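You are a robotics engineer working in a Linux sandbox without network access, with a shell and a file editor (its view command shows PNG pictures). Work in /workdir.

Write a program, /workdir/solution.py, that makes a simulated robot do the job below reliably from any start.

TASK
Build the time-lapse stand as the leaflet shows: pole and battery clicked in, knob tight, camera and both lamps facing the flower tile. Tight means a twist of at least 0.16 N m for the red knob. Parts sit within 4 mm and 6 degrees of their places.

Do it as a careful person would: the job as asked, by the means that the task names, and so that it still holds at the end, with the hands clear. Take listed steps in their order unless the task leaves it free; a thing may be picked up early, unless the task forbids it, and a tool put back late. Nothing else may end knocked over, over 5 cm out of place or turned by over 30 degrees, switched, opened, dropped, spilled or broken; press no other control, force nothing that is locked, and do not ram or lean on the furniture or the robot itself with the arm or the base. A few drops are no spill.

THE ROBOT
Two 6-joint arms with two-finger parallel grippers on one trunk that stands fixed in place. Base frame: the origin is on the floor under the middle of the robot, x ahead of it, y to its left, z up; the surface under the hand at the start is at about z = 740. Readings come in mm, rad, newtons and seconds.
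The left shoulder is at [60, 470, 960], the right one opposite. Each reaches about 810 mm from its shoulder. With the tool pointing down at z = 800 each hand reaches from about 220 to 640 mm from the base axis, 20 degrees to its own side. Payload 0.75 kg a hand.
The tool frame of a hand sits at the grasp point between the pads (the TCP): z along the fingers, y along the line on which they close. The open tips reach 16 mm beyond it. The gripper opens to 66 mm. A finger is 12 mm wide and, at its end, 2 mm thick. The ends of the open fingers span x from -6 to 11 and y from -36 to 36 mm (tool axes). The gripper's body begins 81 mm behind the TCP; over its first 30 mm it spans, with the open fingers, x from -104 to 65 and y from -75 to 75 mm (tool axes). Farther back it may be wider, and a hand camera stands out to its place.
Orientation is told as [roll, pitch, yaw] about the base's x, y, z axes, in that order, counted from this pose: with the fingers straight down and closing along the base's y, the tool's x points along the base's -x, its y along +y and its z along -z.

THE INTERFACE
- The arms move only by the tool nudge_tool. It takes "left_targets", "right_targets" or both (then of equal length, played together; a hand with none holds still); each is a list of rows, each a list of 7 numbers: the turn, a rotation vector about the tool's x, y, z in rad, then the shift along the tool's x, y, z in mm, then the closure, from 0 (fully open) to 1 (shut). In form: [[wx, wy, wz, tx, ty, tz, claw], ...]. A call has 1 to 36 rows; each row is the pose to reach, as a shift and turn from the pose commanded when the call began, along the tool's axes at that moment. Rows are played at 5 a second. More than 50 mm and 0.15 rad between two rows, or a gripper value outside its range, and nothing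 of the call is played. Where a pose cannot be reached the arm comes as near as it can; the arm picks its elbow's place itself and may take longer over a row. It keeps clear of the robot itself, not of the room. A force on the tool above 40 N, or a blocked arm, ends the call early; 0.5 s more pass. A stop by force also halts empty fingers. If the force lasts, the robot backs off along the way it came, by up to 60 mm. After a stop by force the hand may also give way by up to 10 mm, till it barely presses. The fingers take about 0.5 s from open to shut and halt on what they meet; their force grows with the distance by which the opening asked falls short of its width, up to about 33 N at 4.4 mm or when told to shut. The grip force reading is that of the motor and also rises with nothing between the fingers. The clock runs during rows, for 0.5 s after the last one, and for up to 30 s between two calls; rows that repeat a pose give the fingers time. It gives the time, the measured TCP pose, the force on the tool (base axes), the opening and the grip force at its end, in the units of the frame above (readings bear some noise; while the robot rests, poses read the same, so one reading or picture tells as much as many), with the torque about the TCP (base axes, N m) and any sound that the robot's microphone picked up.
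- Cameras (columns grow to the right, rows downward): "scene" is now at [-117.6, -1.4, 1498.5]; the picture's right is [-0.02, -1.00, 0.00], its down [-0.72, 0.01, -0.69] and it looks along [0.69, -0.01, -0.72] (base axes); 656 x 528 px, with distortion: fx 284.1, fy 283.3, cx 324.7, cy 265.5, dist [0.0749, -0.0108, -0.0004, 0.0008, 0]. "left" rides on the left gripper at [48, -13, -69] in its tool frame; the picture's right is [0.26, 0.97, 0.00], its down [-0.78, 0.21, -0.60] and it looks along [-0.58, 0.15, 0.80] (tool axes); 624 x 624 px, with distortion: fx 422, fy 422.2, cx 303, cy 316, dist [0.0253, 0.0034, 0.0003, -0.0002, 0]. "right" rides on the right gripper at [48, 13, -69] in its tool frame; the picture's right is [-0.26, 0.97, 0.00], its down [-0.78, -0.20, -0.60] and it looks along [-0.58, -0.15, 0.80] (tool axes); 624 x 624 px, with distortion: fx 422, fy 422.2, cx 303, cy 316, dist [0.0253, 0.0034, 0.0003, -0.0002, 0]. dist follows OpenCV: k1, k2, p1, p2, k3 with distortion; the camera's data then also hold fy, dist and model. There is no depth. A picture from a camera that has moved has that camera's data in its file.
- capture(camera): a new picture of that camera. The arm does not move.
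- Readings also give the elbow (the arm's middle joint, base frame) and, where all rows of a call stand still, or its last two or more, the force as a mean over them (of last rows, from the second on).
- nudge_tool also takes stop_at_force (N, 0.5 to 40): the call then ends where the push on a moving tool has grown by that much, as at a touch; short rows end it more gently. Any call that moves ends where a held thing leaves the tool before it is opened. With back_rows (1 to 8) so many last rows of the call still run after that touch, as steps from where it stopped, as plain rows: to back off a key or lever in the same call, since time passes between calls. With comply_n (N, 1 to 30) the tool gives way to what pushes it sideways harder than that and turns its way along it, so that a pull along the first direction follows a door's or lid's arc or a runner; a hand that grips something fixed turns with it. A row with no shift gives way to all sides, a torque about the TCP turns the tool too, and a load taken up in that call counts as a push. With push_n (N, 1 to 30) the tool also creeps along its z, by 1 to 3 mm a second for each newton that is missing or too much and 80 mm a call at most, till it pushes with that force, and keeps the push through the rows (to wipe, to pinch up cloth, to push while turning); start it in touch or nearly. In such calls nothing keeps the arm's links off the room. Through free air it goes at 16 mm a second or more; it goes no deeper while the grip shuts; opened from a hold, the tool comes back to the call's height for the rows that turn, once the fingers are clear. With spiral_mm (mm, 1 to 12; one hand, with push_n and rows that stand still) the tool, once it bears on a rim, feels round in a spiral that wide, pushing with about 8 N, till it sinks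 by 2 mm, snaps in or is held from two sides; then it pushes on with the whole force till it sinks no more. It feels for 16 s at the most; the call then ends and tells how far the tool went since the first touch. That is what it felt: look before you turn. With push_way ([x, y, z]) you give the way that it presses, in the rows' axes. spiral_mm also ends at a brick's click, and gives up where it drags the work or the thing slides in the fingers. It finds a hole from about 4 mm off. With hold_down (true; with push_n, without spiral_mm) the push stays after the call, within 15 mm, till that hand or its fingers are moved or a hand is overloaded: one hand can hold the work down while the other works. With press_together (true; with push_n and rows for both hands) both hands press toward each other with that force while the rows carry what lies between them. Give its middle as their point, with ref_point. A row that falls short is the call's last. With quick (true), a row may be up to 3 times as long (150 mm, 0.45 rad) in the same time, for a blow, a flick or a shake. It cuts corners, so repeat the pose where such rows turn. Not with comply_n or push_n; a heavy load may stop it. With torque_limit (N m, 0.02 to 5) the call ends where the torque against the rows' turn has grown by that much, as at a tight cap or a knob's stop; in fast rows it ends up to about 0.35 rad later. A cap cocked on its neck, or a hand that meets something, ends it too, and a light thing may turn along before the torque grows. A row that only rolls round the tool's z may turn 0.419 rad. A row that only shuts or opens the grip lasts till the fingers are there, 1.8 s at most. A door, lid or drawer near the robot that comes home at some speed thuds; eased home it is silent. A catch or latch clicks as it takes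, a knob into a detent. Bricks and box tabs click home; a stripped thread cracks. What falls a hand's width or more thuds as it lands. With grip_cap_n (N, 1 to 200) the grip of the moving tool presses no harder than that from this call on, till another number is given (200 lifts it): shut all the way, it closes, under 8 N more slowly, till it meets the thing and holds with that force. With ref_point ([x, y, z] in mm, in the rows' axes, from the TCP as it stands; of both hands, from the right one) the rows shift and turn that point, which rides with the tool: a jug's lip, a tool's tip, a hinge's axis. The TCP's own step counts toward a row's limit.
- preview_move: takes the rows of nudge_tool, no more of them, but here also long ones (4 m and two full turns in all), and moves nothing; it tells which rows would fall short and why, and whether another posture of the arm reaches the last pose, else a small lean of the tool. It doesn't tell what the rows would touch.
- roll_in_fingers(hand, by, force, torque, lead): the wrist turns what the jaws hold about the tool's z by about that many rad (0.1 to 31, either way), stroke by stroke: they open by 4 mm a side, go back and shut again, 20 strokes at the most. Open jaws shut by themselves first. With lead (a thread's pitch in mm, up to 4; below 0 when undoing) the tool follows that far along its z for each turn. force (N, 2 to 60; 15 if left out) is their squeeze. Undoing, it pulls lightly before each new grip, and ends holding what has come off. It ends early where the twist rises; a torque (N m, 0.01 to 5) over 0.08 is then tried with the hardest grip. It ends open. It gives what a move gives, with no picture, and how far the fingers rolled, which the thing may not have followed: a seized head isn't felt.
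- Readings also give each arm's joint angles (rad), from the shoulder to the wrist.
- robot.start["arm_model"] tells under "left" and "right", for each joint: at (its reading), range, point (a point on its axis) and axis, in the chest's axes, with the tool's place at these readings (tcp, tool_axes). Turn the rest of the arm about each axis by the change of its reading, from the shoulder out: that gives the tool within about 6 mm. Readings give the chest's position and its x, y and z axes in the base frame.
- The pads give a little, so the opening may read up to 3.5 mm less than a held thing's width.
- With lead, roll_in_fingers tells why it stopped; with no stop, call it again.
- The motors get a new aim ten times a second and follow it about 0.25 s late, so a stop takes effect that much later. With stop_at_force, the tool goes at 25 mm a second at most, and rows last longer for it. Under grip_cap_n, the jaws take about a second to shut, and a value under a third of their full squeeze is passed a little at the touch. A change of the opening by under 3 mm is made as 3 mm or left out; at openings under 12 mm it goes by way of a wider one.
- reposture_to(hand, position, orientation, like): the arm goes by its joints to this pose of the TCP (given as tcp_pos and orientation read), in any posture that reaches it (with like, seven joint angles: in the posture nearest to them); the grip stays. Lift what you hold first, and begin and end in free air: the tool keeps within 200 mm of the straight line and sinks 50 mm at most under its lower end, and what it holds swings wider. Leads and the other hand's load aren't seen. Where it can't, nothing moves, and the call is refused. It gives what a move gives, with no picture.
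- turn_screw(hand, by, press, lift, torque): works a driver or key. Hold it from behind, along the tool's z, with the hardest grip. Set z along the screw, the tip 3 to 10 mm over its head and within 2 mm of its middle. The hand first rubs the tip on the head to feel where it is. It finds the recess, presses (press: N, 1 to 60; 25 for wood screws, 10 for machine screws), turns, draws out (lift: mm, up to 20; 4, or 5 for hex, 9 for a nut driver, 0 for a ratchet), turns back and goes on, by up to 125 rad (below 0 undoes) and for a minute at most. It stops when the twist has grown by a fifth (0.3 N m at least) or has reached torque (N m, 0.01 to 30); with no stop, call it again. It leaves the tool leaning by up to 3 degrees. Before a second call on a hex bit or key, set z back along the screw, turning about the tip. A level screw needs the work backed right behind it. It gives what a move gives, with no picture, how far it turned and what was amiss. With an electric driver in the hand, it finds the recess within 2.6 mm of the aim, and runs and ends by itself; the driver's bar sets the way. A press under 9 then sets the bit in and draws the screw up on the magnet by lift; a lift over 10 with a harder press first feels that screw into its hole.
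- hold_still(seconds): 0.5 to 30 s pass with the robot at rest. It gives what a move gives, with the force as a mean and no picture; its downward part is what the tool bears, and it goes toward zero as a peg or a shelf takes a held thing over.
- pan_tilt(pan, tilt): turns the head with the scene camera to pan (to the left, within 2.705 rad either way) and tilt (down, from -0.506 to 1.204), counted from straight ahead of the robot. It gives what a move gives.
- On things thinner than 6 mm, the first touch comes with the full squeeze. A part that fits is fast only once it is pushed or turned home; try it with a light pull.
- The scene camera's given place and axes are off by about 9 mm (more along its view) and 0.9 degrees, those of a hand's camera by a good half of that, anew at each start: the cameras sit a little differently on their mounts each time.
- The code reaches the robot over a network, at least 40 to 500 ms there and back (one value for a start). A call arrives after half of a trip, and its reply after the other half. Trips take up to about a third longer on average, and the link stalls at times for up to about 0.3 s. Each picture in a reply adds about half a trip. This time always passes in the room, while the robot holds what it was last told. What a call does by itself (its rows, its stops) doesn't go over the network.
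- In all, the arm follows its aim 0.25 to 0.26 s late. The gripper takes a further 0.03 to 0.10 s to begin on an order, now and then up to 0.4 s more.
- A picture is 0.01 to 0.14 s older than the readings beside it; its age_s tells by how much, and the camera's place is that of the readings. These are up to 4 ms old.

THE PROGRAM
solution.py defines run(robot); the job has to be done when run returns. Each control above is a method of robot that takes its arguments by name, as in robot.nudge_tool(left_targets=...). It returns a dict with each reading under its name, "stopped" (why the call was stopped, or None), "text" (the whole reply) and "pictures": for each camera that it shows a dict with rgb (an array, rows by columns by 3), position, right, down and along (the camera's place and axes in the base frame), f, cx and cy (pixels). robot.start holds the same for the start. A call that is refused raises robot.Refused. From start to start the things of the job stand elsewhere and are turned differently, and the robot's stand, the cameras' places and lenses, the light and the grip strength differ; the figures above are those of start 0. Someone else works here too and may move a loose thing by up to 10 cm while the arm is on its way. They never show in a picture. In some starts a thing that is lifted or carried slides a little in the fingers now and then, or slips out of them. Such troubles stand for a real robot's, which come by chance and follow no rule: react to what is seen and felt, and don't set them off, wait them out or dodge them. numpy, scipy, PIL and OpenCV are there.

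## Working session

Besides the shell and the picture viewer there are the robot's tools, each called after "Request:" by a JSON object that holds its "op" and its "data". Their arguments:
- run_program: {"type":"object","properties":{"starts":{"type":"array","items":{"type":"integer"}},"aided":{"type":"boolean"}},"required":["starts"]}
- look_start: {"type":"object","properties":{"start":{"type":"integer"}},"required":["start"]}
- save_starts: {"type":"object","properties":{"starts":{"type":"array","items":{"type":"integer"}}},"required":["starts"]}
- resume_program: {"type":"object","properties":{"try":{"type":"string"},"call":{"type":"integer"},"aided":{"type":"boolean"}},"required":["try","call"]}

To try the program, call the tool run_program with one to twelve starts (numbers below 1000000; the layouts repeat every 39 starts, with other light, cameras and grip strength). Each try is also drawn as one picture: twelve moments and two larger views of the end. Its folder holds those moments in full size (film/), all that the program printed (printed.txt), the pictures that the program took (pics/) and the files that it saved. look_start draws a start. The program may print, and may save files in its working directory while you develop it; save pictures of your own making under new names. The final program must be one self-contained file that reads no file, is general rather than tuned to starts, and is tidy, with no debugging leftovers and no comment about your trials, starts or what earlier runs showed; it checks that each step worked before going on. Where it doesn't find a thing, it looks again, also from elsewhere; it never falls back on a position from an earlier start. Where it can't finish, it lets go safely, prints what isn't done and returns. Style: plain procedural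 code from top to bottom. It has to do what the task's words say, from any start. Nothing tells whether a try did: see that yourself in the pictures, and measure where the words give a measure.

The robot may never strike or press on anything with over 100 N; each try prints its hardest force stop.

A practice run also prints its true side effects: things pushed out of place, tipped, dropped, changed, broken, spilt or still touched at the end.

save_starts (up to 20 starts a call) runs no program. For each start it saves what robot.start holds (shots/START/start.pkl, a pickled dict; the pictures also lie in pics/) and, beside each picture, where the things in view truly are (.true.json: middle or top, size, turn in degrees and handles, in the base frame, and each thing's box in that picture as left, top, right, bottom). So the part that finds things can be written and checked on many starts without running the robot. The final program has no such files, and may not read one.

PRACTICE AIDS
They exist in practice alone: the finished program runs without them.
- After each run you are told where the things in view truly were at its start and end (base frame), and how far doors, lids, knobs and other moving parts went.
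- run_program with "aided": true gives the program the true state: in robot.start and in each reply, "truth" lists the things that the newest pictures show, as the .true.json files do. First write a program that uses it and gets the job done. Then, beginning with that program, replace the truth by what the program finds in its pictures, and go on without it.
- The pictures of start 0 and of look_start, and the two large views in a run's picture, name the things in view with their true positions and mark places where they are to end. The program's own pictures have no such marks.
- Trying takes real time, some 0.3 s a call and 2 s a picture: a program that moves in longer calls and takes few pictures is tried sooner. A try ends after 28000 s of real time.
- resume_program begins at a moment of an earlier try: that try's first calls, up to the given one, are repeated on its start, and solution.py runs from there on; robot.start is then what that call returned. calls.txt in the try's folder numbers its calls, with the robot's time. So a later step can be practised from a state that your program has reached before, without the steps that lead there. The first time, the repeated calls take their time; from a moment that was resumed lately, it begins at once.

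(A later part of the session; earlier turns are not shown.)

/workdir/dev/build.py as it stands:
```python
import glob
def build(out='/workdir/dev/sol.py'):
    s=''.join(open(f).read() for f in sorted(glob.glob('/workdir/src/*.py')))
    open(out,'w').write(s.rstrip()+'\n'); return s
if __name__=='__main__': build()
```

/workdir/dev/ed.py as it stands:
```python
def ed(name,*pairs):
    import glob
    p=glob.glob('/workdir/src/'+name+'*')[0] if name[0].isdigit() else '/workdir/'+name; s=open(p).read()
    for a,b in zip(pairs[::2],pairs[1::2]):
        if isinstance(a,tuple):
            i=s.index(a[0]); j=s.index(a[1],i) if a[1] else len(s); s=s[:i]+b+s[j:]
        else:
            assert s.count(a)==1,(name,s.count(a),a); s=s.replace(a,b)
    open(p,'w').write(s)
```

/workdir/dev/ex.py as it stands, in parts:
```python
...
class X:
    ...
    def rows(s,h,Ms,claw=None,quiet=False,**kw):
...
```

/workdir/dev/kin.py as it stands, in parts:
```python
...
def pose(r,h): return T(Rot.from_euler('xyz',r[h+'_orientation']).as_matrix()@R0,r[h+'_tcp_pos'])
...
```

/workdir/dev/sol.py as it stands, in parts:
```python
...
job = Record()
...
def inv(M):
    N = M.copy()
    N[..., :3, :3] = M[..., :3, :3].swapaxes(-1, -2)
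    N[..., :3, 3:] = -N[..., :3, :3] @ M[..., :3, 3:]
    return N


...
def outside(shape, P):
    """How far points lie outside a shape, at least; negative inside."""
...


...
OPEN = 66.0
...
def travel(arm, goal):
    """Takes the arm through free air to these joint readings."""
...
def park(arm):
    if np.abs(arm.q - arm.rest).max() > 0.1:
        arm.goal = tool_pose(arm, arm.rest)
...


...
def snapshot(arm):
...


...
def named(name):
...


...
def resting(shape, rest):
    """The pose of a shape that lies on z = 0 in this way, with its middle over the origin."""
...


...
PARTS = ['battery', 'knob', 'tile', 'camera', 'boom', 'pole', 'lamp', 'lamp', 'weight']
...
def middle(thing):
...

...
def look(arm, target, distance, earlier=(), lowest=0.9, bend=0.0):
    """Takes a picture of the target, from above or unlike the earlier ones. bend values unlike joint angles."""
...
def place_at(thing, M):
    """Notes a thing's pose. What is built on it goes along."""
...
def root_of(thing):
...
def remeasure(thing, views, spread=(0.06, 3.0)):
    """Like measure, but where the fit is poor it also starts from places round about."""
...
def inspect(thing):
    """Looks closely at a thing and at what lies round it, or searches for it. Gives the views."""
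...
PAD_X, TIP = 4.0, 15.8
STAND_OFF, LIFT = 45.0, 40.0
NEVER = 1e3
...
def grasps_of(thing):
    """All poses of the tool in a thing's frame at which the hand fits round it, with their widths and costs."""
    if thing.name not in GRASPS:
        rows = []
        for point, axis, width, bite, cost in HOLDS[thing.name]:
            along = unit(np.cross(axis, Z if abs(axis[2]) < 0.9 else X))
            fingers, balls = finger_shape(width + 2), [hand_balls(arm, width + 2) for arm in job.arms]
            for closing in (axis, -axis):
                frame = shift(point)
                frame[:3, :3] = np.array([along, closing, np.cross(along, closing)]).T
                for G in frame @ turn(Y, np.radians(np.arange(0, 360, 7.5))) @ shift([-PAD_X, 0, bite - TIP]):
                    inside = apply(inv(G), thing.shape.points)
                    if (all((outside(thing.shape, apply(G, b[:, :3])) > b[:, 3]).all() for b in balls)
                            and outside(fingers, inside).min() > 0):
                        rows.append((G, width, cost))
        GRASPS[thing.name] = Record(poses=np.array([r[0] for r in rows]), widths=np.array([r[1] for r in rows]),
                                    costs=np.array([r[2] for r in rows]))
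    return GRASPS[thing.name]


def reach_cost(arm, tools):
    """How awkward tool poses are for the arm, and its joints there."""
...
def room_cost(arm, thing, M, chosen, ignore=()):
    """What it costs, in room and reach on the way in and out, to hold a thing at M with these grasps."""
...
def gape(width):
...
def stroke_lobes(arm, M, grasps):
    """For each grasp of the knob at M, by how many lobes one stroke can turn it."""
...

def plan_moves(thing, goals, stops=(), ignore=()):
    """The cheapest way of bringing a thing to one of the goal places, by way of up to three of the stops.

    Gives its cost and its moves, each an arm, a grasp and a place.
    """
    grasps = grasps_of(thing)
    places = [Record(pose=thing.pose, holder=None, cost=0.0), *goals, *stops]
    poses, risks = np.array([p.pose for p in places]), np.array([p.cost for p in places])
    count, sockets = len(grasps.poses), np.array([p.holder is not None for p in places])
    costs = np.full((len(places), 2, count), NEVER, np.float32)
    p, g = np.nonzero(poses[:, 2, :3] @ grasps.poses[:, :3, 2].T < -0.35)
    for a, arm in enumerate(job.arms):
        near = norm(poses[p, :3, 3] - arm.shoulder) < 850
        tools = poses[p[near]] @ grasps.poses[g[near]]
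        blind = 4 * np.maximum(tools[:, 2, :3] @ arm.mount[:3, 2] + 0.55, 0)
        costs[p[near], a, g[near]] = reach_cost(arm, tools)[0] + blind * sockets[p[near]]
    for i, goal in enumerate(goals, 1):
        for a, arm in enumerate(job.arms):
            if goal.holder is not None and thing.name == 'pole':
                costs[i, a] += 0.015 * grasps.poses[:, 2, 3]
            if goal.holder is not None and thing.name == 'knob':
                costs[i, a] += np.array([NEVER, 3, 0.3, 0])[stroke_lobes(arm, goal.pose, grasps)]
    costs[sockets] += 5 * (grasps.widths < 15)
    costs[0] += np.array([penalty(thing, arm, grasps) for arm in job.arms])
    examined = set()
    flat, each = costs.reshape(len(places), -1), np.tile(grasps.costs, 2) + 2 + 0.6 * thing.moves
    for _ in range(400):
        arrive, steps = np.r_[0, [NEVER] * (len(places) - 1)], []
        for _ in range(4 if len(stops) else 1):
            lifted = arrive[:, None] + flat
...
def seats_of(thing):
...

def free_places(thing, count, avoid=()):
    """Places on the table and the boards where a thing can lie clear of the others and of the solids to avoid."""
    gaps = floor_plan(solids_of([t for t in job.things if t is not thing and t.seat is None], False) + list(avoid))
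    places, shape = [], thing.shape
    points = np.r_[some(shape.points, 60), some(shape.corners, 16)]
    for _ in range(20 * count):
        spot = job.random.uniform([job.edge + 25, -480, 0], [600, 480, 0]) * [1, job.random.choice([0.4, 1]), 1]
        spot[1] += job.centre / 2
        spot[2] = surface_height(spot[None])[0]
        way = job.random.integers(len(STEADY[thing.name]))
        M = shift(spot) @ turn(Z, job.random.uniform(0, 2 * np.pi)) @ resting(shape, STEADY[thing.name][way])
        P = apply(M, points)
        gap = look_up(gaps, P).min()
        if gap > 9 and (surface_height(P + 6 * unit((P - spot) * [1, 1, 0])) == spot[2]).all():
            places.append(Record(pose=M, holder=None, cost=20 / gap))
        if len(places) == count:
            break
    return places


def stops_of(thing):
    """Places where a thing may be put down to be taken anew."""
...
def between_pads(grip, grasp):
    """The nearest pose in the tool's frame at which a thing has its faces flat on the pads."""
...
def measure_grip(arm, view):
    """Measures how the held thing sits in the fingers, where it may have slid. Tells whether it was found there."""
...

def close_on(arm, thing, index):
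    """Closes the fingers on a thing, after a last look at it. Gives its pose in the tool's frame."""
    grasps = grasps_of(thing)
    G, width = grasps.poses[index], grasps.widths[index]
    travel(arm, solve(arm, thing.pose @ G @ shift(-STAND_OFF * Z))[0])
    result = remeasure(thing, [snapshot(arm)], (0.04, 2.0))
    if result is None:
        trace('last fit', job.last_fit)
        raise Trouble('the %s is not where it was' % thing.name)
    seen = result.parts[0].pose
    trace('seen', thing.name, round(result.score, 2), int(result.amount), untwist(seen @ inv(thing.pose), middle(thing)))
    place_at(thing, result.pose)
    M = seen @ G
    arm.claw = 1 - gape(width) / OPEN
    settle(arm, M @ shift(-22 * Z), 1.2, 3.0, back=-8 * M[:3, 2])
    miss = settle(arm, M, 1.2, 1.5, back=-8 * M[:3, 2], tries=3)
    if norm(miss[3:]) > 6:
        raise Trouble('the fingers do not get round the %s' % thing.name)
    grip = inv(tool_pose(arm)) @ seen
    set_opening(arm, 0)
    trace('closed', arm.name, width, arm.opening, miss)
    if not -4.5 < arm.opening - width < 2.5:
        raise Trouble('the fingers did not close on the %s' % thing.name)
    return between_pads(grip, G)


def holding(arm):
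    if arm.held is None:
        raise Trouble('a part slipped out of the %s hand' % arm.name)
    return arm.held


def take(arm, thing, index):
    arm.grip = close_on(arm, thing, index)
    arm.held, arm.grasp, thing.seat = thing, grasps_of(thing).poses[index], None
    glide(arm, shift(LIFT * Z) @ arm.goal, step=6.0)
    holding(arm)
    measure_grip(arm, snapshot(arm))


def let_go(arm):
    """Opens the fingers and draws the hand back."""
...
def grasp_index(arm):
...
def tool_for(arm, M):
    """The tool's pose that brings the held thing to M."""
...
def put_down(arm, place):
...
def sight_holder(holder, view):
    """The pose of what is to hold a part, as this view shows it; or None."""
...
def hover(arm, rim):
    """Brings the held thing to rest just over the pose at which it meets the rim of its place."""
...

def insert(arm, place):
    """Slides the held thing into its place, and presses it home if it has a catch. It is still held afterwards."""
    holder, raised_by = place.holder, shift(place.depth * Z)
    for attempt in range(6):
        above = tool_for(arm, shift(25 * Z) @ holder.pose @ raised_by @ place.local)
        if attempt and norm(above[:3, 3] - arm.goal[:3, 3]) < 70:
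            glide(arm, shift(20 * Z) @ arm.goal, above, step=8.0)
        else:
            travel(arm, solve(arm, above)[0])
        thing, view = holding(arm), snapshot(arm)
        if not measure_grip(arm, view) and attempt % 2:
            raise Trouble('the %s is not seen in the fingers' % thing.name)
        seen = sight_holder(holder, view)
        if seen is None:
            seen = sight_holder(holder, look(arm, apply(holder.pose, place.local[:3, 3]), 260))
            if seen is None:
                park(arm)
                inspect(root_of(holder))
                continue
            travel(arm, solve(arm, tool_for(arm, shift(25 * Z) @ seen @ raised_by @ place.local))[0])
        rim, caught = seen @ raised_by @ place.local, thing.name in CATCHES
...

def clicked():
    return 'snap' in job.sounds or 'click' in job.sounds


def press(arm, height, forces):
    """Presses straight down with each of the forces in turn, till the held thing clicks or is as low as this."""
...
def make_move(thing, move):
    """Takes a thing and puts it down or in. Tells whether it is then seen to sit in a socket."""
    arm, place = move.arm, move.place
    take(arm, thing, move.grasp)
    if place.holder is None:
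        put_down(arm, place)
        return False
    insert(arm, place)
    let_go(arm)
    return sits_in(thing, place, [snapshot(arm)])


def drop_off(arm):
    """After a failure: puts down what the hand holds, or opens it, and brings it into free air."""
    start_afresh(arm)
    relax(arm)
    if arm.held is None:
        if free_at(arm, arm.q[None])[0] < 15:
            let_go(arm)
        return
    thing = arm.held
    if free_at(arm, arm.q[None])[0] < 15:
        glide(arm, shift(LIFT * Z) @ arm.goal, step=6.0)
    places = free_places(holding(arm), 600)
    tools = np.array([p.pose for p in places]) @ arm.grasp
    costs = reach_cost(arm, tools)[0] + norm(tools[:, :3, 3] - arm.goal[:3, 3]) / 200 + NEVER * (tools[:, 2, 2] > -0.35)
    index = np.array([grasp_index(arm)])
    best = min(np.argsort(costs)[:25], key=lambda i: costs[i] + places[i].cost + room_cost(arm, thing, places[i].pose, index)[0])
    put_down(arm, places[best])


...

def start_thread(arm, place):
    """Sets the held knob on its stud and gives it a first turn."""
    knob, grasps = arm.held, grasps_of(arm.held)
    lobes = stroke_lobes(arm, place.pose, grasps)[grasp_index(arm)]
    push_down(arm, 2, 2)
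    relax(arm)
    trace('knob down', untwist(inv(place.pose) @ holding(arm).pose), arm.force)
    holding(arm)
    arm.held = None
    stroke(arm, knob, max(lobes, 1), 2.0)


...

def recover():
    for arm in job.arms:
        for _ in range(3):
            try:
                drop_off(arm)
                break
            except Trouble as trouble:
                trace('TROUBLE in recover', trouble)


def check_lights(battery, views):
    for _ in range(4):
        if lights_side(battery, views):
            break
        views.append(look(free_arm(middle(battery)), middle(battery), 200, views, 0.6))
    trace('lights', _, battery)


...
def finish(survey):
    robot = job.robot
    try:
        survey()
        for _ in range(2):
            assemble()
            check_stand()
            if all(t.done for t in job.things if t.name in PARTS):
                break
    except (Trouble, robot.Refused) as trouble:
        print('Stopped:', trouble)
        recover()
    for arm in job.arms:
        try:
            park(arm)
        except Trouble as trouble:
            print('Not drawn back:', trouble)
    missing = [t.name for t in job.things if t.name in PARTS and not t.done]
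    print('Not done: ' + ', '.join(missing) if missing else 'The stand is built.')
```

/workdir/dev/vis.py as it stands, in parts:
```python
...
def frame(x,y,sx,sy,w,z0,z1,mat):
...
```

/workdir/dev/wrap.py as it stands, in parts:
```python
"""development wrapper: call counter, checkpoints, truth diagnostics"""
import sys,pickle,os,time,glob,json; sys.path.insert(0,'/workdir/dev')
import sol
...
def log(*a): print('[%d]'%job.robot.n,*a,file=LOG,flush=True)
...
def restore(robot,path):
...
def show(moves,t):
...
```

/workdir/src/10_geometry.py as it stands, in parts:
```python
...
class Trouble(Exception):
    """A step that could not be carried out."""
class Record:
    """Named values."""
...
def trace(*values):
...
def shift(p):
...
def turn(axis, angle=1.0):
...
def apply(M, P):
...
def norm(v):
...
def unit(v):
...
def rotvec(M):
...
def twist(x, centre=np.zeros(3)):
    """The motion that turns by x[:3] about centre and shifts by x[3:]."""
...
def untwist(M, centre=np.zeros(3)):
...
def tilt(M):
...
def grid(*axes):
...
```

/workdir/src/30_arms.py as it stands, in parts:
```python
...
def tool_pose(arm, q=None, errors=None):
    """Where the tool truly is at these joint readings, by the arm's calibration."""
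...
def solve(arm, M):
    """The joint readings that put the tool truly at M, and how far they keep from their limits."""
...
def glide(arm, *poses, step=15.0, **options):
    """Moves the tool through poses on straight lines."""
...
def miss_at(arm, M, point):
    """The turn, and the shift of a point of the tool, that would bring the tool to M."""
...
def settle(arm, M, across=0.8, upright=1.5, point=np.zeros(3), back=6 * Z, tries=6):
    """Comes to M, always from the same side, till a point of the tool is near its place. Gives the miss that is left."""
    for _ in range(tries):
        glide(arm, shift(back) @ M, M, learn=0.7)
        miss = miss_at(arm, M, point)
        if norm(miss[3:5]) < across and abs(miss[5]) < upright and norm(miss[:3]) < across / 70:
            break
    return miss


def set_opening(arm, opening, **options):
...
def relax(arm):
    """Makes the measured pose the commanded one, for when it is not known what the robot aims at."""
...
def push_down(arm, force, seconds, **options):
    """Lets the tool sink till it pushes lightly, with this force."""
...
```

```bash
cd /workdir; cat > /tmp/e.py <<'E'
import sys; sys.path.insert(0,'/workdir/dev')
from ed import ed
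ed('30','''        miss = miss_at(arm, M, point)
        if norm(miss[3:5])''','''        miss = miss_at(arm, M, point)
        trace('settle', miss, arm.force)
        if norm(miss[3:]) > 10:
            raise Trouble('the %s hand is blocked' % arm.name)
        if norm(miss[3:5])''')
ed('70','''def plan_moves(thing, goals, stops=(), ignore=()):
    """The cheapest way of bringing a thing to one of the goal places, by way of up to three of the stops.

    Gives its cost and its moves, each an arm, a grasp and a place.
    """
    grasps = grasps_of(thing)
    places = [Record(pose=thing.pose, holder=None, cost=0.0), *goals, *stops]
''','''def plan_moves(thing, goals, stops=(), ignore=()):
    """The cheapest way of bringing a thing to one of the goal places, by way of up to three of the stops.

    Gives its cost and its moves, each an arm, a grasp and a place. For a thing that lies far away, the hand may lean
    outwards and let it roll into the grip.
    """
    outwards = min(((middle(thing) - arm.shoulder) * [1, 1, 0] for arm in job.arms), key=norm)
    plans = []
    for angle in (0, 0.15, 0.3, 0.45) if norm(outwards) > 570 and tilt(thing.pose) > 1 else [0]:
        rolled = twist(np.r_[angle * np.cross(unit(outwards), Z), 0, 0, 0], middle(thing)) @ thing.pose
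        cost, moves = cheapest_moves(thing, rolled, goals, stops, ignore)
        for move in moves[:1]:
            move.lean = inv(thing.pose) @ rolled
        plans.append((cost + 12 * angle, moves))
    return min(plans, key=lambda plan: plan[0])


def cheapest_moves(thing, start, goals, stops, ignore):
    """Searches over places, arms and grasps. The room at a place is only examined once a plan would use it."""
    grasps = grasps_of(thing)
    places = [Record(pose=start, holder=None, cost=0.0), *goals, *stops]
''',
'''                        rows.append((G, width, cost))
''','''                        rows.append((G, width, cost + 2 * (outside(thing.shape, apply(G, LENS)) < 25).any()))
''','STAND_OFF, LIFT','LENS = np.array([[48.0, 0, -69]])\nSTAND_OFF, LIFT')
ed('72','def free_places(thing, count, avoid=()):','def free_places(thing, count, avoid=(), ways=()):',
'places, shape = [], thing.shape','places, shape, ways = [], thing.shape, ways or STEADY[thing.name]',
'''        way = job.random.integers(len(STEADY[thing.name]))
        M = shift(spot) @ turn(Z, job.random.uniform(0, 2 * np.pi)) @ resting(shape, STEADY[thing.name][way])
''','''        way = ways[job.random.integers(len(ways))]
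        M = shift(spot) @ turn(Z, job.random.uniform(0, 2 * np.pi)) @ resting(shape, way)
''')
ed('80',('def close_on','def holding'),'''def close_on(arm, thing, index, lean=EYE):
    """Closes the fingers on a thing, after a last look at it. Gives its pose in the tool's frame."""
    grasps = grasps_of(thing)
    G, width = grasps.poses[index], grasps.widths[index]
    travel(arm, solve(arm, thing.pose @ lean @ G @ shift(-STAND_OFF * Z))[0])
    result = remeasure(thing, [snapshot(arm)], (0.04, 2.0))
    if result is None:
        trace('last fit', job.last_fit)
        raise Trouble('the %s is not where it was' % thing.name)
    seen = result.parts[0].pose @ lean
    trace('seen', thing.name, round(result.score, 2), int(result.amount), untwist(seen @ inv(thing.pose), middle(thing)))
    place_at(thing, result.pose)
    M = seen @ G
    arm.claw = 1 - gape(width + 15 * norm(untwist(lean)[:3])) / OPEN
    for short in (32, 15) if width > 50 else [24]:
        settle(arm, M @ shift(-short * Z), 1.5, 3.0, back=-8 * M[:3, 2], tries=4)
    miss = settle(arm, M, 1.3, 1.8, back=-8 * M[:3, 2], tries=3)
    if norm(miss[3:]) > 6:
        raise Trouble('the fingers do not get round the %s' % thing.name)
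    grip = inv(tool_pose(arm)) @ seen
    set_opening(arm, 0)
    trace('closed', arm.name, width, arm.opening, miss)
    if not -4.5 < arm.opening - width < 2.5 + 15 * norm(untwist(lean)[:3]):
        raise Trouble('the fingers did not close on the %s' % thing.name)
    return between_pads(grip, G)


''',
'''def take(arm, thing, index):
    arm.grip = close_on(arm, thing, index)''','''def take(arm, thing, index, lean):
    arm.grip = close_on(arm, thing, index, lean)''',
'take(arm, thing, move.grasp)','take(arm, thing, move.grasp, move.lean)',
('def insert','def clicked'),'''def sight_rim(arm, place):
    """Holds the thing over its place and measures both. Gives the pose at which it would meet the rim, or None."""
    holder, rim = place.holder, shift(place.depth * Z) @ place.local
    above = tool_for(arm, shift(25 * Z) @ holder.pose @ rim)
    if norm(above[:3, 3] - arm.goal[:3, 3]) < 50 and arm.held.pose[2, 3] > place.pose[2, 3] - 5:
        glide(arm, shift(20 * Z) @ arm.goal, above, step=8.0)
    else:
        travel(arm, solve(arm, above)[0])
    holding(arm)
    view = snapshot(arm)
    if not measure_grip(arm, view) and not measure_grip(arm, snapshot(arm)):
        trace('unseen grip')
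    seen = sight_holder(holder, view)
    if seen is None:
        seen = sight_holder(holder, look(arm, apply(holder.pose, place.local[:3, 3]), 260))
        if seen is None:
            park(arm)
            inspect(root_of(holder))
            return None
        travel(arm, solve(arm, tool_for(arm, shift(25 * Z) @ seen @ rim))[0])
    return seen @ rim


def insert(arm, place):
    """Slides the held thing into its place, and presses it home if it has a catch. It is still held afterwards.

    Each touch on the rim makes that spot less likely to be the opening, and tells how the hand drifts on its way down.
    """
    thing, caught = arm.held, arm.held.name in CATCHES
    enough = 3.2 if caught and place.depth < 15 else min(0.8 * place.depth, 8)
    spots = grid(np.arange(-4, 4.1, 0.5), np.arange(-4, 4.1, 0.5), [0])
    odds, drift = np.exp(-0.5 * (norm(spots) / 1.6) ** 2), np.zeros(3)
    for attempt in range(16):
        holding(arm)
        rim = sight_rim(arm, place)
        if rim is None:
            continue
        aim = spots[odds.argmax()]
        hover(arm, shift(aim - drift) @ rim)
        if thing.name == 'knob':
            return start_thread(arm, rim @ shift(-place.depth * Z))
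        job.sounds = ''
        push_down(arm, 2, 1.5 + place.depth / 16)
        landed = (holding(arm).pose - rim)[:3, 3]
        trace('sunk', {}, round(-landed[2], 1), np.r_[untwist(thing.pose @ inv(rim))[:3], landed], arm.force, aim, drift)
        drift += 0.5 * np.clip(landed - aim, -3, 3) * [1, 1, 0]
        odds *= 1 - 0.8 * np.exp(-0.5 * norm((spots - landed)[:, :2]) ** 2)
        for options in ({'spiral_mm': 3}, {}):
            if (rim - holding(arm).pose)[2, 3] < enough and (attempt % 3 == 0 or landed[2] < -4):
                push_down(arm, 2, 0.4 if options else 1.5 + place.depth / 16, **options)
                trace('sunk', options, round((rim - thing.pose)[2, 3], 1), untwist(inv(rim) @ thing.pose), arm.force)
        relax(arm)
        if not clicked():
            if (rim - holding(arm).pose)[2, 3] < enough:
                continue
            measure_grip(arm, snapshot(arm))
            trace('in?', untwist(inv(rim) @ thing.pose))
            if (rim - thing.pose)[2, 3] < enough - 2 or tilt(thing.pose) > 0.12:
                continue
        press(arm, rim[2, 3] - place.depth + 1.5, range(6, 45, 6) if caught else (2, 5, 9))
        trace('pressed', thing.name, clicked(), place.depth - rim[2, 3] + holding(arm).pose[2, 3])
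        if clicked() or (rim - holding(arm).pose)[2, 3] > place.depth - 4:
            return
    raise Trouble('the %s would not go into its place' % thing.name)


''',
('    places = free_places(holding(arm), 600)',''),'''    for ways in (STEADY[thing.name], [EYE]):
        places = free_places(holding(arm), 500, ways=ways)
        tools = tool_for(arm, np.array([p.pose for p in places]))
        costs = reach_cost(arm, tools)[0] + norm(tools[:, :3, 3] - arm.goal[:3, 3]) / 200 + [p.cost for p in places]
        costs += NEVER * (tools[:, 2, 2] > -0.35)
        for i in np.argsort(costs)[:60]:
            held_there = tools[i] @ inv(arm.grasp)
            if costs[i] + room_cost(arm, thing, held_there, np.array([grasp_index(arm)]))[0] < NEVER:
                return put_down(arm, places[i])
    raise Trouble('there is no place to put the %s down' % thing.name)
''')
ed('87','def start_thread(arm, place):','def start_thread(arm, M):','stroke_lobes(arm, place.pose, grasps)[grasp','stroke_lobes(arm, M, grasps)[grasp','inv(place.pose) @ holding','inv(M) @ holding')
E
python /tmp/e.py; grep -n "def twist" -A8 src/10*; grep -n "def resting" -A8 src/*; grep -n "^RESTS" -A10 src/*
```

```text
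78:def twist(x, centre=np.zeros(3)):
79-    """The motion that turns by x[:3] about centre and shifts by x[3:]."""
80-    return shift(centre + x[..., 3:]) @ turn(x[..., :3]) @ shift(-centre)
81-
82-
83-def untwist(M, centre=np.zeros(3)):
84-    return np.concatenate([rotvec(M), apply(M, centre) - centre], -1)
85-
86-
src/60_finding.py:129:def resting(shape, rest):
src/60_finding.py-130-    """The pose of a shape that lies on z = 0 in this way, with its middle over the origin."""
src/60_finding.py-131-    M = rest @ shift(-shape.middle)
src/60_finding.py-132-    return shift(-apply(M, shape.corners)[:, 2].min() * Z) @ M
src/60_finding.py-133-
src/60_finding.py-134-
src/60_finding.py-135-def surround(shape, M):
src/60_finding.py-136-    """Points beside a shape at M, level with its inside, in its own frame."""
src/60_finding.py-137-    P = apply(M, np.concatenate([P for _, P in shape.filling]))
src/60_finding.py:14:RESTS = {
src/60_finding.py-15-    'base': FLAT, 'lamp board': FLAT, 'boom board': FLAT, 'leaflet': FLAT,
src/60_finding.py-16-    'battery': [EYE, turn(X, np.pi / 2), turn(Y, np.pi / 2)],
src/60_finding.py-17-    'tile': [EYE, turn(X, np.pi / 2)],
src/60_finding.py-18-    'lamp': [EYE, turn(X, 1.43), turn(X, -np.pi / 2), turn(Y, 1.4), turn(Y, -1.4)],
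src/60_finding.py-19-    'pole': [EYE, turn(X, np.pi / 2)],
src/60_finding.py-20-    'boom': [EYE, turn(X, 2.95), turn(Y, np.pi / 2), turn(Y, -np.pi / 2)],
src/60_finding.py-21-    'knob': [EYE, turn(X, np.pi), turn(X, np.pi / 2), turn(X, 0.92)],
src/60_finding.py-22-    'camera': [EYE, turn(X, np.pi), turn(X, np.pi / 2), turn(X, 0.6), turn(Y, 0.45), turn(Y, np.pi / 2)],
src/60_finding.py-23-    'weight': [EYE, turn(X, np.pi / 2)],
src/60_finding.py-24-}
```

```bash
cd /workdir; cat > /tmp/e.py <<'E'
import sys; sys.path.insert(0,'/workdir/dev')
from ed import ed
ed('80','def sight_rim(arm, place):','def sight_rim(arm, place, attempt):',
'''    if norm(above[:3, 3] - arm.goal[:3, 3]) < 50 and arm.held.pose[2, 3] > place.pose[2, 3] - 5:
        glide(arm, shift(20 * Z) @ arm.goal, above, step=8.0)
''','''    if attempt and norm(above[:3, 3] - arm.goal[:3, 3]) < 70:
        glide(arm, shift((above - arm.goal)[2, 3] * Z) @ arm.goal, above, step=8.0)
''','''    holding(arm)
    view = snapshot(arm)
    if not measure_grip(arm, view) and not measure_grip(arm, snapshot(arm)):
        trace('unseen grip')
''','''    thing, view = holding(arm), snapshot(arm)
    if not measure_grip(arm, view) and attempt % 2:
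        raise Trouble('the %s is not seen in the fingers' % thing.name)
''','sight_rim(arm, place)\n','sight_rim(arm, place, attempt)\n',
'''    M = seen @ G
    arm.claw = 1 - gape(width + 15 * norm(untwist(lean)[:3])) / OPEN
    for short in (32, 15) if width > 50 else [24]:
        settle(arm, M @ shift(-short * Z), 1.5, 3.0, back=-8 * M[:3, 2], tries=4)
''','''    M, P, extra = seen @ G, apply(inv(G), thing.shape.points), 15 * norm(rotvec(lean))
    short = min(TIP + 5 - P[np.abs(P[:, 0] - PAD_X) < 12, 2].min(initial=5), STAND_OFF - 8)
    arm.claw = 1 - gape(width + extra) / OPEN
    settle(arm, M @ shift(-short * Z), 1.5, 3.0, back=-8 * M[:3, 2], tries=4)
''','< 2.5 + 15 * norm(untwist(lean)[:3]):','< 2.5 + extra:')
ed('70','''    plans = []
    for angle in (0, 0.15, 0.3, 0.45) if norm(outwards) > 570 and tilt(thing.pose) > 1 else [0]:
''','''    can_roll = thing.seat is None and (thing.name not in ('pole', 'lamp') or tilt(thing.pose) > 1)
    plans = []
    for angle in (0, 0.15, 0.3, 0.45) if can_roll and norm(outwards) > 570 else [0]:
''')
ed('90',('def recover','def check_lights'),'''def recover():
    """After a failure: empties both hands and brings them into free air."""
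    for arm in job.arms:
        for _ in range(4):
            try:
                drop_off(arm)
                break
            except Trouble as trouble:
                trace('TROUBLE in recover', trouble)
        if arm.held is not None:
            push_down(arm, 2, 5)
            relax(arm)
            let_go(arm)


''')
ed('95','''        print('Stopped:', trouble)
        recover()
''','''        print('Stopped:', trouble)
        with suppress(Trouble, robot.Refused):
            recover()
''')
E
python /tmp/e.py; python dev/build.py
cat > /tmp/t.py <<'E'
import sys; sys.path.insert(0,'/workdir/dev')
from wrap import *
sol.trace=lambda *a:None
restore(None,'/workdir/runs/056_start34/ck_419.pkl')
t=[t for t in job.things if t.name=='lamp' and not t.done][0]; t0=time.time()
c,m=plan_moves(t,seats_of(t),stops_of(t)); print(c,show(m,t),np.degrees(norm(rotvec(m[0].lean))),time.time()-t0)
restore(None,'/workdir/runs/056_start13/ck_437.pkl')
t=named('pole'); c,m=plan_moves(t,seats_of(t),stops_of(t)); print(c,show(m,t))
for n in PARTS: 
    g=grasps_of(named(n)); print(n,len(g.costs),(g.costs>=2).sum())
E
cd /tmp; timeout 200 python t.py | cut -c1-500
```

```text
27.803673636913295 l w18 z61 9>15 to [352. 167.]; r w44 z90 36>44 to [ 523. -124.]S; r w44 z96 0>0 to [ 523. -124.]S 25.783100780887054 2.140629291534424
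4.979443788528442 l w26 z97 22>22 to [440.  71.]S
battery 768 0
knob 672 0
tile 576 0
camera 488 0
boom 123 30
pole 692 60
lamp 530 38
lamp 530 38
weight 1152 0
```

```bash
cd /workdir; cat solution.py; cat > dev/brief.sh <<'E'
#!/bin/bash
# usage: brief.sh RUN : troubles (at most 14 a run) and the calls at which parts were done
for d in /workdir/runs/$1*; do echo "== $(basename $d) $(grep -E ' DONE | END|line up' $d/log.txt | sed -E 's/\[([0-9]+)\] DONE (\w+).*/\2:\1/; s/\[[0-9]+\] line up/lu/; s/  */ /g' | tr '\n' ' ')"
grep -E "TROUBLE|CRASH|WATCH|NOT SEEN|Error|stopped in|leant|thud|crack|hardest" $d/log.txt | grep -v "torque grew\|it sank and\|snapp" | sed "s/  */ /g; s/(the readings are from after the stop)//; s/nudge_tool//" | cut -c1-${2:-130} | head -${3:-14}; done
E
chmod +x dev/brief.sh
```

```text
import sys; sys.path.insert(0,'/workdir/dev')
from wrap import *
def run(robot): go(robot)
```

Request:
{"op": "run_program", "data": {"starts": [13,34,4,32,7,10,2,29]}}

```text
start 13: the program ran to its end; ended at 2406 s after 1083 calls; force stops 0; side effects: none; picture: runs/057_start13/film.png
truly, at the start (base frame, mm): stand base middle [592.0, 24.0, 763.0], turned 4.0 degrees; flower tile middle [420.0, -273.0, 754.0], turned -64.0 degrees; camera boom middle [531.0, -168.0, 765.0], turned -91.0 degrees; counterweight middle [457.0, 370.0, 756.0], turned -83.0 degrees; little camera middle [628.0, -296.0, 765.0], turned 102.0 degrees; little lamp middle [585.0, 218.0, 752.0], turned 56.0 degrees; little lamp middle [542.0, 285.0, 800.0], turned -83.0 degrees; orange battery middle [531.0, 380.0, 764.0], turned -83.0 degrees; square pole middle [611.0, 390.0, 833.0], turned -83.0 degrees; red knob middle [500.0, 178.0, 752.0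], turned 66.0 degrees; boom and camera board middle [527.0, -220.0, 748.0], turned -91.0 degrees; pole and lamp board middle [547.0, 336.0, 750.0], turned -83.0 degrees
truly, at the end (base frame, mm): stand base middle [431.0, 22.0, 763.0], turned -2.0 degrees; flower tile middle [430.0, -17.0, 768.0], turned 88.0 degrees; camera boom middle [433.0, 49.0, 918.0], turned -2.0 degrees; counterweight middle [457.0, 370.0, 756.0], turned -82.0 degrees; little camera middle [628.0, -296.0, 765.0], turned 102.0 degrees; little lamp middle [525.0, -22.0, 814.0], turned -93.0 degrees; little lamp middle [335.0, -14.0, 814.0], turned 88.0 degrees; orange battery middle [511.0, 84.0, 781.0], turned -2.0 degrees; square pole middle [435.0, 84.0, 848.0], turned -92.0 degrees; red knob middle [500.0, 178.0, 752.0], turned 66.0 degrees
Stopped: the boom is not in its place
Not done: knob, camera, boom, weight

start 34: the program ran to its end; ended at 1425 s after 812 calls; force stops 0; side effects: none; picture: runs/057_start34/film.png
truly, at the start (base frame, mm): stand base middle [561.0, -72.0, 763.0], turned -9.0 degrees; flower tile middle [451.0, -376.0, 754.0], turned -4.0 degrees; camera boom middle [513.0, -256.0, 765.0], turned -93.0 degrees; counterweight middle [618.0, 287.0, 756.0], turned 100.0 degrees; little camera middle [574.0, -362.0, 765.0], turned -93.0 degrees; little lamp middle [606.0, 150.0, 761.0], turned 137.0 degrees; little lamp middle [457.0, 108.0, 755.0], turned 73.0 degrees; orange battery middle [418.0, 244.0, 759.0], turned -110.0 degrees; square pole middle [577.0, 241.0, 833.0], turned -94.0 degrees; red knob middle [416.0, 156.0, 758.0], turned -94.0 degrees; boom and camera board middle [507.0, -308.0, 748.0], turned -93.0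 degrees
truly, at the end (base frame, mm): stand base middle [437.0, -106.0, 763.0], turned -4.0 degrees; flower tile middle [435.0, -146.0, 768.0], turned 176.0 degrees; camera boom middle [439.0, -74.0, 919.0], turned -4.0 degrees; counterweight middle [445.0, 11.0, 920.0], turned 90.0 degrees; little camera middle [434.0, -147.0, 913.0], turned 176.0 degrees; little lamp middle [529.0, -153.0, 814.0], turned -94.0 degrees; little lamp middle [339.0, -140.0, 814.0], turned 86.0 degrees; orange battery middle [519.0, -47.0, 778.0], turned 176.0 degrees; square pole middle [441.0, -42.0, 847.0], turned -93.0 degrees; red knob middle [441.0, -42.0, 937.0], turned 117.0 degrees; boom and camera board middle [507.0, -308.0, 748.0], turned -93.0 degrees
The stand is built.

start 4: the program ran to its end; ended at 2527 s after 1537 calls; force stops 0; side effects: none; picture: runs/057_start4/film.png
truly, at the start (base frame, mm): stand base middle [502.0, -65.0, 763.0], turned -95.0 degrees; flower tile middle [406.0, -400.0, 754.0], turned 25.0 degrees; camera boom middle [505.0, -282.0, 765.0], turned -95.0 degrees; counterweight middle [432.0, 273.0, 756.0], turned 50.0 degrees; little camera middle [666.0, -228.0, 758.0], turned 50.0 degrees; little lamp middle [575.0, 123.0, 762.0], turned -76.0 degrees; little lamp middle [494.0, 149.0, 800.0], turned -92.0 degrees; orange battery middle [530.0, 222.0, 759.0], turned 77.0 degrees; square pole middle [578.0, 242.0, 833.0], turned -92.0 degrees; red knob middle [435.0, 148.0, 758.0], turned -65.0 degrees; boom and camera board middle [498.0, -333.0, 748.0], turned -95.0 degrees; pole and lamp board middle [507.0, 199.0, 750.0], turned -92.0 degrees
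truly, at the end (base frame, mm): stand base middle [412.0, -85.0, 763.0], turned -93.0 degrees; flower tile middle [372.0, -83.0, 768.0], turned 87.0 degrees; camera boom middle [445.0, -86.0, 919.0], turned -94.0 degrees; counterweight middle [530.0, -91.0, 920.0], turned -73.0 degrees; little camera middle [372.0, -81.0, 912.0], turned 87.0 degrees; little lamp middle [377.0, 12.0, 814.0], turned -3.0 degrees; little lamp middle [368.0, -178.0, 814.0], turned 177.0 degrees; orange battery middle [473.0, -166.0, 778.0], turned -93.0 degrees; red knob middle [477.0, -88.0, 937.0], turned -142.0 degrees; boom and camera board middle [498.0, -333.0, 748.0], turned -95.0 degrees
The stand is built.

start 32: the program ran to its end; ended at 2256 s after 1294 calls; force stops 0; side effects: none; picture: runs/057_start32/film.png
truly, at the start (base frame, mm): stand base middle [506.0, 2.0, 763.0], turned -90.0 degrees; flower tile middle [391.0, -348.0, 754.0], turned -140.0 degrees; camera boom middle [421.0, -201.0, 765.0], turned 79.0 degrees; counterweight middle [468.0, 297.0, 756.0], turned 93.0 degrees; little camera middle [642.0, -195.0, 758.0], turned -129.0 degrees; little lamp middle [623.0, 217.0, 760.0], turned 123.0 degrees; little lamp middle [509.0, 239.0, 755.0], turned 99.0 degrees; orange battery middle [608.0, 345.0, 759.0], turned 173.0 degrees; square pole middle [578.0, 295.0, 833.0], turned -90.0 degrees; red knob middle [551.0, 181.0, 758.0], turned -88.0 degrees; boom and camera board middle [498.0, -262.0, 748.0], turned -93.0 degrees
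truly, at the end (base frame, mm): stand base middle [393.0, 11.0, 763.0], turned -84.0 degrees; flower tile middle [353.0, 7.0, 768.0], turned 96.0 degrees; camera boom middle [426.0, 15.0, 919.0], turned -83.0 degrees; counterweight middle [509.0, 25.0, 920.0], turned -151.0 degrees; little camera middle [354.0, 6.0, 913.0], turned -83.0 degrees; little lamp middle [364.0, -88.0, 814.0], turned -174.0 degrees; little lamp middle [343.0, 102.0, 814.0], turned 6.0 degrees; orange battery middle [466.0, -59.0, 778.0], turned -83.0 degrees; square pole middle [458.0, 18.0, 847.0], turned -174.0 degrees; red knob middle [458.0, 18.0, 937.0], turned -143.0 degrees; boom and camera board middle [498.0, -262.0, 748.0], turned -93.0 degrees
The stand is built.

start 7: the program ran to its end; ended at 1639 s after 858 calls; force stops 0; side effects: none; picture: runs/057_start7/film.png
truly, at the start (base frame, mm): stand base middle [453.0, -27.0, 763.0], turned -4.0 degrees; flower tile middle [338.0, -326.0, 754.0], turned 59.0 degrees; camera boom middle [450.0, -206.0, 765.0], turned -85.0 degrees; counterweight middle [371.0, 340.0, 756.0], turned -174.0 degrees; little camera middle [599.0, -334.0, 761.0], turned -15.0 degrees; little lamp middle [447.0, 162.0, 760.0], turned -1.0 degrees; little lamp middle [565.0, 205.0, 755.0], turned 2.0 degrees; orange battery middle [482.0, 266.0, 759.0], turned 86.0 degrees; square pole middle [528.0, 295.0, 833.0], turned -90.0 degrees; red knob middle [369.0, 223.0, 758.0], turned -113.0 degrees; pole and lamp board middle [458.0, 250.0, 750.0], turned -90.0 degrees; boom and camera board middle [452.0, -258.0, 748.0], turned -85.0 degrees; camera stand leaflet middle [786.0, -23.0, 873.0], turned -75.0 degrees
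truly, at the end (base frame, mm): stand base middle [363.0, -10.0, 763.0], turned 1.0 degrees; flower tile middle [364.0, -50.0, 768.0], turned -89.0 degrees; camera boom middle [362.0, 23.0, 919.0], turned 1.0 degrees; counterweight middle [360.0, 107.0, 920.0], turned 85.0 degrees; little camera middle [364.0, -50.0, 912.0], turned 1.0 degrees; little lamp middle [268.0, -52.0, 814.0], turned 91.0 degrees; little lamp middle [459.0, -47.0, 814.0], turned -89.0 degrees; orange battery middle [439.0, 57.0, 778.0], turned 1.0 degrees; square pole middle [361.0, 55.0, 847.0], turned -89.0 degrees; red knob middle [361.0, 55.0, 937.0], turned 61.0 degrees; boom and camera board middle [452.0, -258.0, 748.0], turned -85.0 degrees; pole and lamp board middle [456.0, 251.0, 750.0], turned -90.0 degrees
The stand is built.

start 10: the program ran to its end; ended at 1348 s after 803 calls; force stops 0; side effects: none; picture: runs/057_start10/film.png
truly, at the start (base frame, mm): stand base middle [464.0, 85.0, 763.0], turned 158.0 degrees; flower tile middle [298.0, -261.0, 753.0], turned 124.0 degrees; camera boom middle [420.0, -119.0, 765.0], turned -87.0 degrees; counterweight middle [307.0, 390.0, 756.0], turned 17.0 degrees; little camera middle [582.0, -250.0, 760.0], turned -110.0 degrees; little lamp middle [458.0, 309.0, 762.0], turned -160.0 degrees; little lamp middle [387.0, 330.0, 762.0], turned -171.0 degrees; orange battery middle [369.0, 439.0, 759.0], turned 100.0 degrees; square pole middle [482.0, 399.0, 833.0], turned -90.0 degrees; red knob middle [321.0, 283.0, 758.0], turned 94.0 degrees; boom and camera board middle [420.0, -171.0, 748.0], turned -87.0 degrees; pole and lamp board middle [413.0, 353.0, 750.0], turned -90.0 degrees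; camera stand leaflet middle [741.0, 82.0, 873.0], turned -87.0 degrees
truly, at the end (base frame, mm): stand base middle [420.0, 111.0, 763.0], turned 162.0 degrees; flower tile middle [431.0, 150.0, 768.0], turned 162.0 degrees; camera boom middle [409.0, 80.0, 919.0], turned 163.0 degrees; counterweight middle [384.0, 0.0, 921.0], turned 96.0 degrees; little camera middle [430.0, 149.0, 912.0], turned 163.0 degrees; little lamp middle [523.0, 120.0, 814.0], turned -108.0 degrees; little lamp middle [341.0, 178.0, 814.0], turned 72.0 degrees; orange battery middle [326.0, 73.0, 778.0], turned -17.0 degrees; square pole middle [400.0, 49.0, 847.0], turned 162.0 degrees; red knob middle [400.0, 49.0, 937.0], turned -152.0 degrees; pole and lamp board middle [408.0, 353.0, 750.0], turned -90.0 degrees
The stand is built.

start 2: the program ran to its end; ended at 1220 s after 649 calls; force stops 0; side effects: none; picture: runs/057_start2/film.png
truly, at the start (base frame, mm): stand base middle [569.0, 42.0, 763.0], turned -88.0 degrees; flower tile middle [428.0, -299.0, 754.0], turned -94.0 degrees; camera boom middle [501.0, -206.0, 765.0], turned 94.0 degrees; counterweight middle [436.0, 327.0, 756.0], turned 166.0 degrees; little camera middle [667.0, -244.0, 758.0], turned 77.0 degrees; little lamp middle [601.0, 283.0, 756.0], turned 38.0 degrees; little lamp middle [525.0, 232.0, 760.0], turned 25.0 degrees; orange battery middle [521.0, 390.0, 759.0], turned 103.0 degrees; square pole middle [587.0, 352.0, 833.0], turned -95.0 degrees; red knob middle [424.0, 272.0, 758.0], turned -95.0 degrees; pole and lamp board middle [513.0, 314.0, 750.0], turned -95.0 degrees; boom and camera board middle [494.0, -258.0, 748.0], turned -98.0 degrees
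truly, at the end (base frame, mm): stand base middle [395.0, 71.0, 763.0], turned -92.0 degrees; flower tile middle [356.0, 73.0, 768.0], turned 88.0 degrees; camera boom middle [501.0, -206.0, 765.0], turned 94.0 degrees; counterweight middle [434.0, 328.0, 756.0], turned 165.0 degrees; little camera middle [667.0, -244.0, 758.0], turned 77.0 degrees; little lamp middle [352.0, -24.0, 814.0], turned 178.0 degrees; little lamp middle [359.0, 167.0, 814.0], turned 1.0 degrees; orange battery middle [458.0, -9.0, 779.0], turned 88.0 degrees; square pole middle [460.0, 69.0, 847.0], turned -2.0 degrees; red knob middle [421.0, 273.0, 758.0], turned -96.0 degrees; pole and lamp board middle [511.0, 314.0, 750.0], turned -96.0 degrees; boom and camera board middle [494.0, -258.0, 748.0], turned -98.0 degrees
Stopped: the boom is not in its place
Not done: knob, camera, boom, weight

start 29: the program ran to its end; ended at 1450 s after 661 calls; force stops 0; side effects: none; picture: runs/057_start29/film.png
truly, at the start (base frame, mm): stand base middle [535.0, -23.0, 763.0], turned 179.0 degrees; flower tile middle [355.0, -346.0, 754.0], turned -175.0 degrees; camera boom middle [378.0, -211.0, 765.0], turned -99.0 degrees; counterweight middle [402.0, 259.0, 756.0], turned 169.0 degrees; little camera middle [695.0, -253.0, 758.0], turned 156.0 degrees; little lamp middle [464.0, 132.0, 749.0], turned -90.0 degrees; little lamp middle [408.0, 99.0, 758.0], turned -160.0 degrees; orange battery middle [431.0, 342.0, 759.0], turned -116.0 degrees; square pole middle [528.0, 295.0, 833.0], turned -90.0 degrees; red knob middle [392.0, 193.0, 758.0], turned -156.0 degrees; boom and camera board middle [432.0, -281.0, 748.0], turned -106.0 degrees; pole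 and lamp board middle [458.0, 250.0, 750.0], turned -90.0 degrees
truly, at the end (base frame, mm): stand base middle [394.0, -52.0, 763.0], turned 170.0 degrees; flower tile middle [402.0, -13.0, 768.0], turned 79.0 degrees; camera boom middle [388.0, -85.0, 919.0], turned 170.0 degrees; counterweight middle [373.0, -168.0, 920.0], turned 56.0 degrees; little camera middle [402.0, -14.0, 913.0], turned 170.0 degrees; little lamp middle [495.0, -30.0, 814.0], turned -100.0 degrees; little lamp middle [307.0, 5.0, 814.0], turned 80.0 degrees; orange battery middle [306.0, -102.0, 778.0], turned -10.0 degrees; square pole middle [382.0, -116.0, 847.0], turned -101.0 degrees; red knob middle [382.0, -116.0, 937.0], turned -71.0 degrees; boom and camera board middle [432.0, -281.0, 748.0], turned -106.0 degrees; pole and lamp board middle [457.0, 251.0, 750.0], turned -90.0 degrees
The stand is built.
```

```bash
cd /workdir; dev/brief.sh 057
```

```text
== 057_start10 battery:146 tile:196 lamp:225 lamp:343 pole:385 boom:450 knob:696 camera:762 weight:790 lu [1.2 1.2] [803] END 
[645] TROUBLE the left hand is blocked
[648] TROUBLE in recover the left arm cannot follow a straight line there
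[651] TROUBLE in recover the left arm cannot follow a straight line there
[654] TROUBLE in recover the left arm cannot follow a straight line there
[657] TROUBLE in recover the left arm cannot follow a straight line there
[726] TROUBLE the left hand is blocked
== 057_start13 battery:152 tile:179 lamp:210 lamp:348 pole:383 [1083] END 
[220]  {} | stopped in row 7 (left hand): the held thing left the tool; 
[220] TROUBLE the left arm was stopped: stopped in row 7 (left hand): the held thing left the tool; the commanded pose is now the 
[596] TROUBLE the boom is not to be seen
[642] TROUBLE the boom is not to be seen
[692] TROUBLE the boom is not to be seen
[739] TROUBLE the boom is not to be seen
[786] TROUBLE the boom is not to be seen
[832] TROUBLE the boom is not to be seen
[879] TROUBLE the boom is not to be seen
[930] TROUBLE the boom is not to be seen
[976] TROUBLE the boom is not to be seen
[1022] TROUBLE the boom is not to be seen
[1073] TROUBLE the boom is not to be seen
== 057_start2 battery:260 tile:289 lamp:344 lamp:474 pole:509 [649] END 
[358] TROUBLE the fingers do not get round the pole
[513] TROUBLE no hand can bring the boom to its place
[524] TROUBLE no hand can bring the boom to its place
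[532] TROUBLE no hand can bring the boom to its place
[540] TROUBLE no hand can bring the boom to its place
[548] TROUBLE no hand can bring the boom to its place
[556] TROUBLE no hand can bring the boom to its place
[564] TROUBLE no hand can bring the boom to its place
[572] TROUBLE no hand can bring the boom to its place
[580] TROUBLE no hand can bring the boom to its place
[588] TROUBLE no hand can bring the boom to its place
[596] TROUBLE no hand can bring the boom to its place
[607] TROUBLE no hand can bring the boom to its place
[615] TROUBLE no hand can bring the boom to its place
== 057_start29 battery:189 tile:218 lamp:245 lamp:300 pole:339 boom:373 knob:564 camera:605 weight:652 lu [-0.4 -0.9] [661] END 
[571] TROUBLE the right hand is blocked
== 057_start32 battery:157 tile:185 lamp:303 lamp:384 pole:422 boom:450 knob:1193 camera:1241 weight:1284 lu [0. 0.1] [1294] END 
[198]  {} | stopped in row 7 (left hand): the held thing left the tool; 
[198] TROUBLE the left arm was stopped: stopped in row 7 (left hand): the held thing left the tool; the commanded pose is now the 
[978] TROUBLE the left hand is blocked
[1011] TROUBLE the right hand is blocked
[1044] TROUBLE the left hand is blocked
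[1080] TROUBLE the right hand is blocked
[1112] TROUBLE the left hand is blocked
[1145] TROUBLE the right hand is blocked
== 057_start34 battery:207 tile:236 lamp:284 lamp:365 pole:409 boom:434 knob:728 camera:759 weight:786 lu [6.9 7.5] lu [-0.7 -0.4] [812] END 
[556] TROUBLE the fingers do not get round the knob
== 057_start4 battery:234 tile:260 lamp:311 lamp:864 pole:945 boom:1010 knob:1405 camera:1465 weight:1514 lu [6.7 7.4] lu [-1.7 -1.2] [1537] END 
[273]  {} | stopped in row 1 (left hand): the held thing left the tool; 
[273] TROUBLE the left arm was stopped on its way: stopped in row 1 (left hand): the held thing left the tool; the commanded pose 
[551] TROUBLE the lamp would not go into its place
[770] TROUBLE the lamp would not go into its place
[1152] TROUBLE the right hand is blocked
[1242] TROUBLE the right hand is blocked
[1317] TROUBLE the fingers do not get round the knob
[1363] TROUBLE the right hand is blocked
[1412] TROUBLE the right hand is blocked
== 057_start7 battery:231 tile:278 lamp:326 lamp:427 pole:529 boom:556 knob:749 camera:798 weight:830 lu [-3. -4.] lu [0.4 1. ] [858] END 
[242]  {} | stopped in row 5 (right hand): the held thing left the tool; 
[242] TROUBLE the right arm was stopped: stopped in row 5 (right hand): the held thing left the tool; the commanded pose is now th
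```

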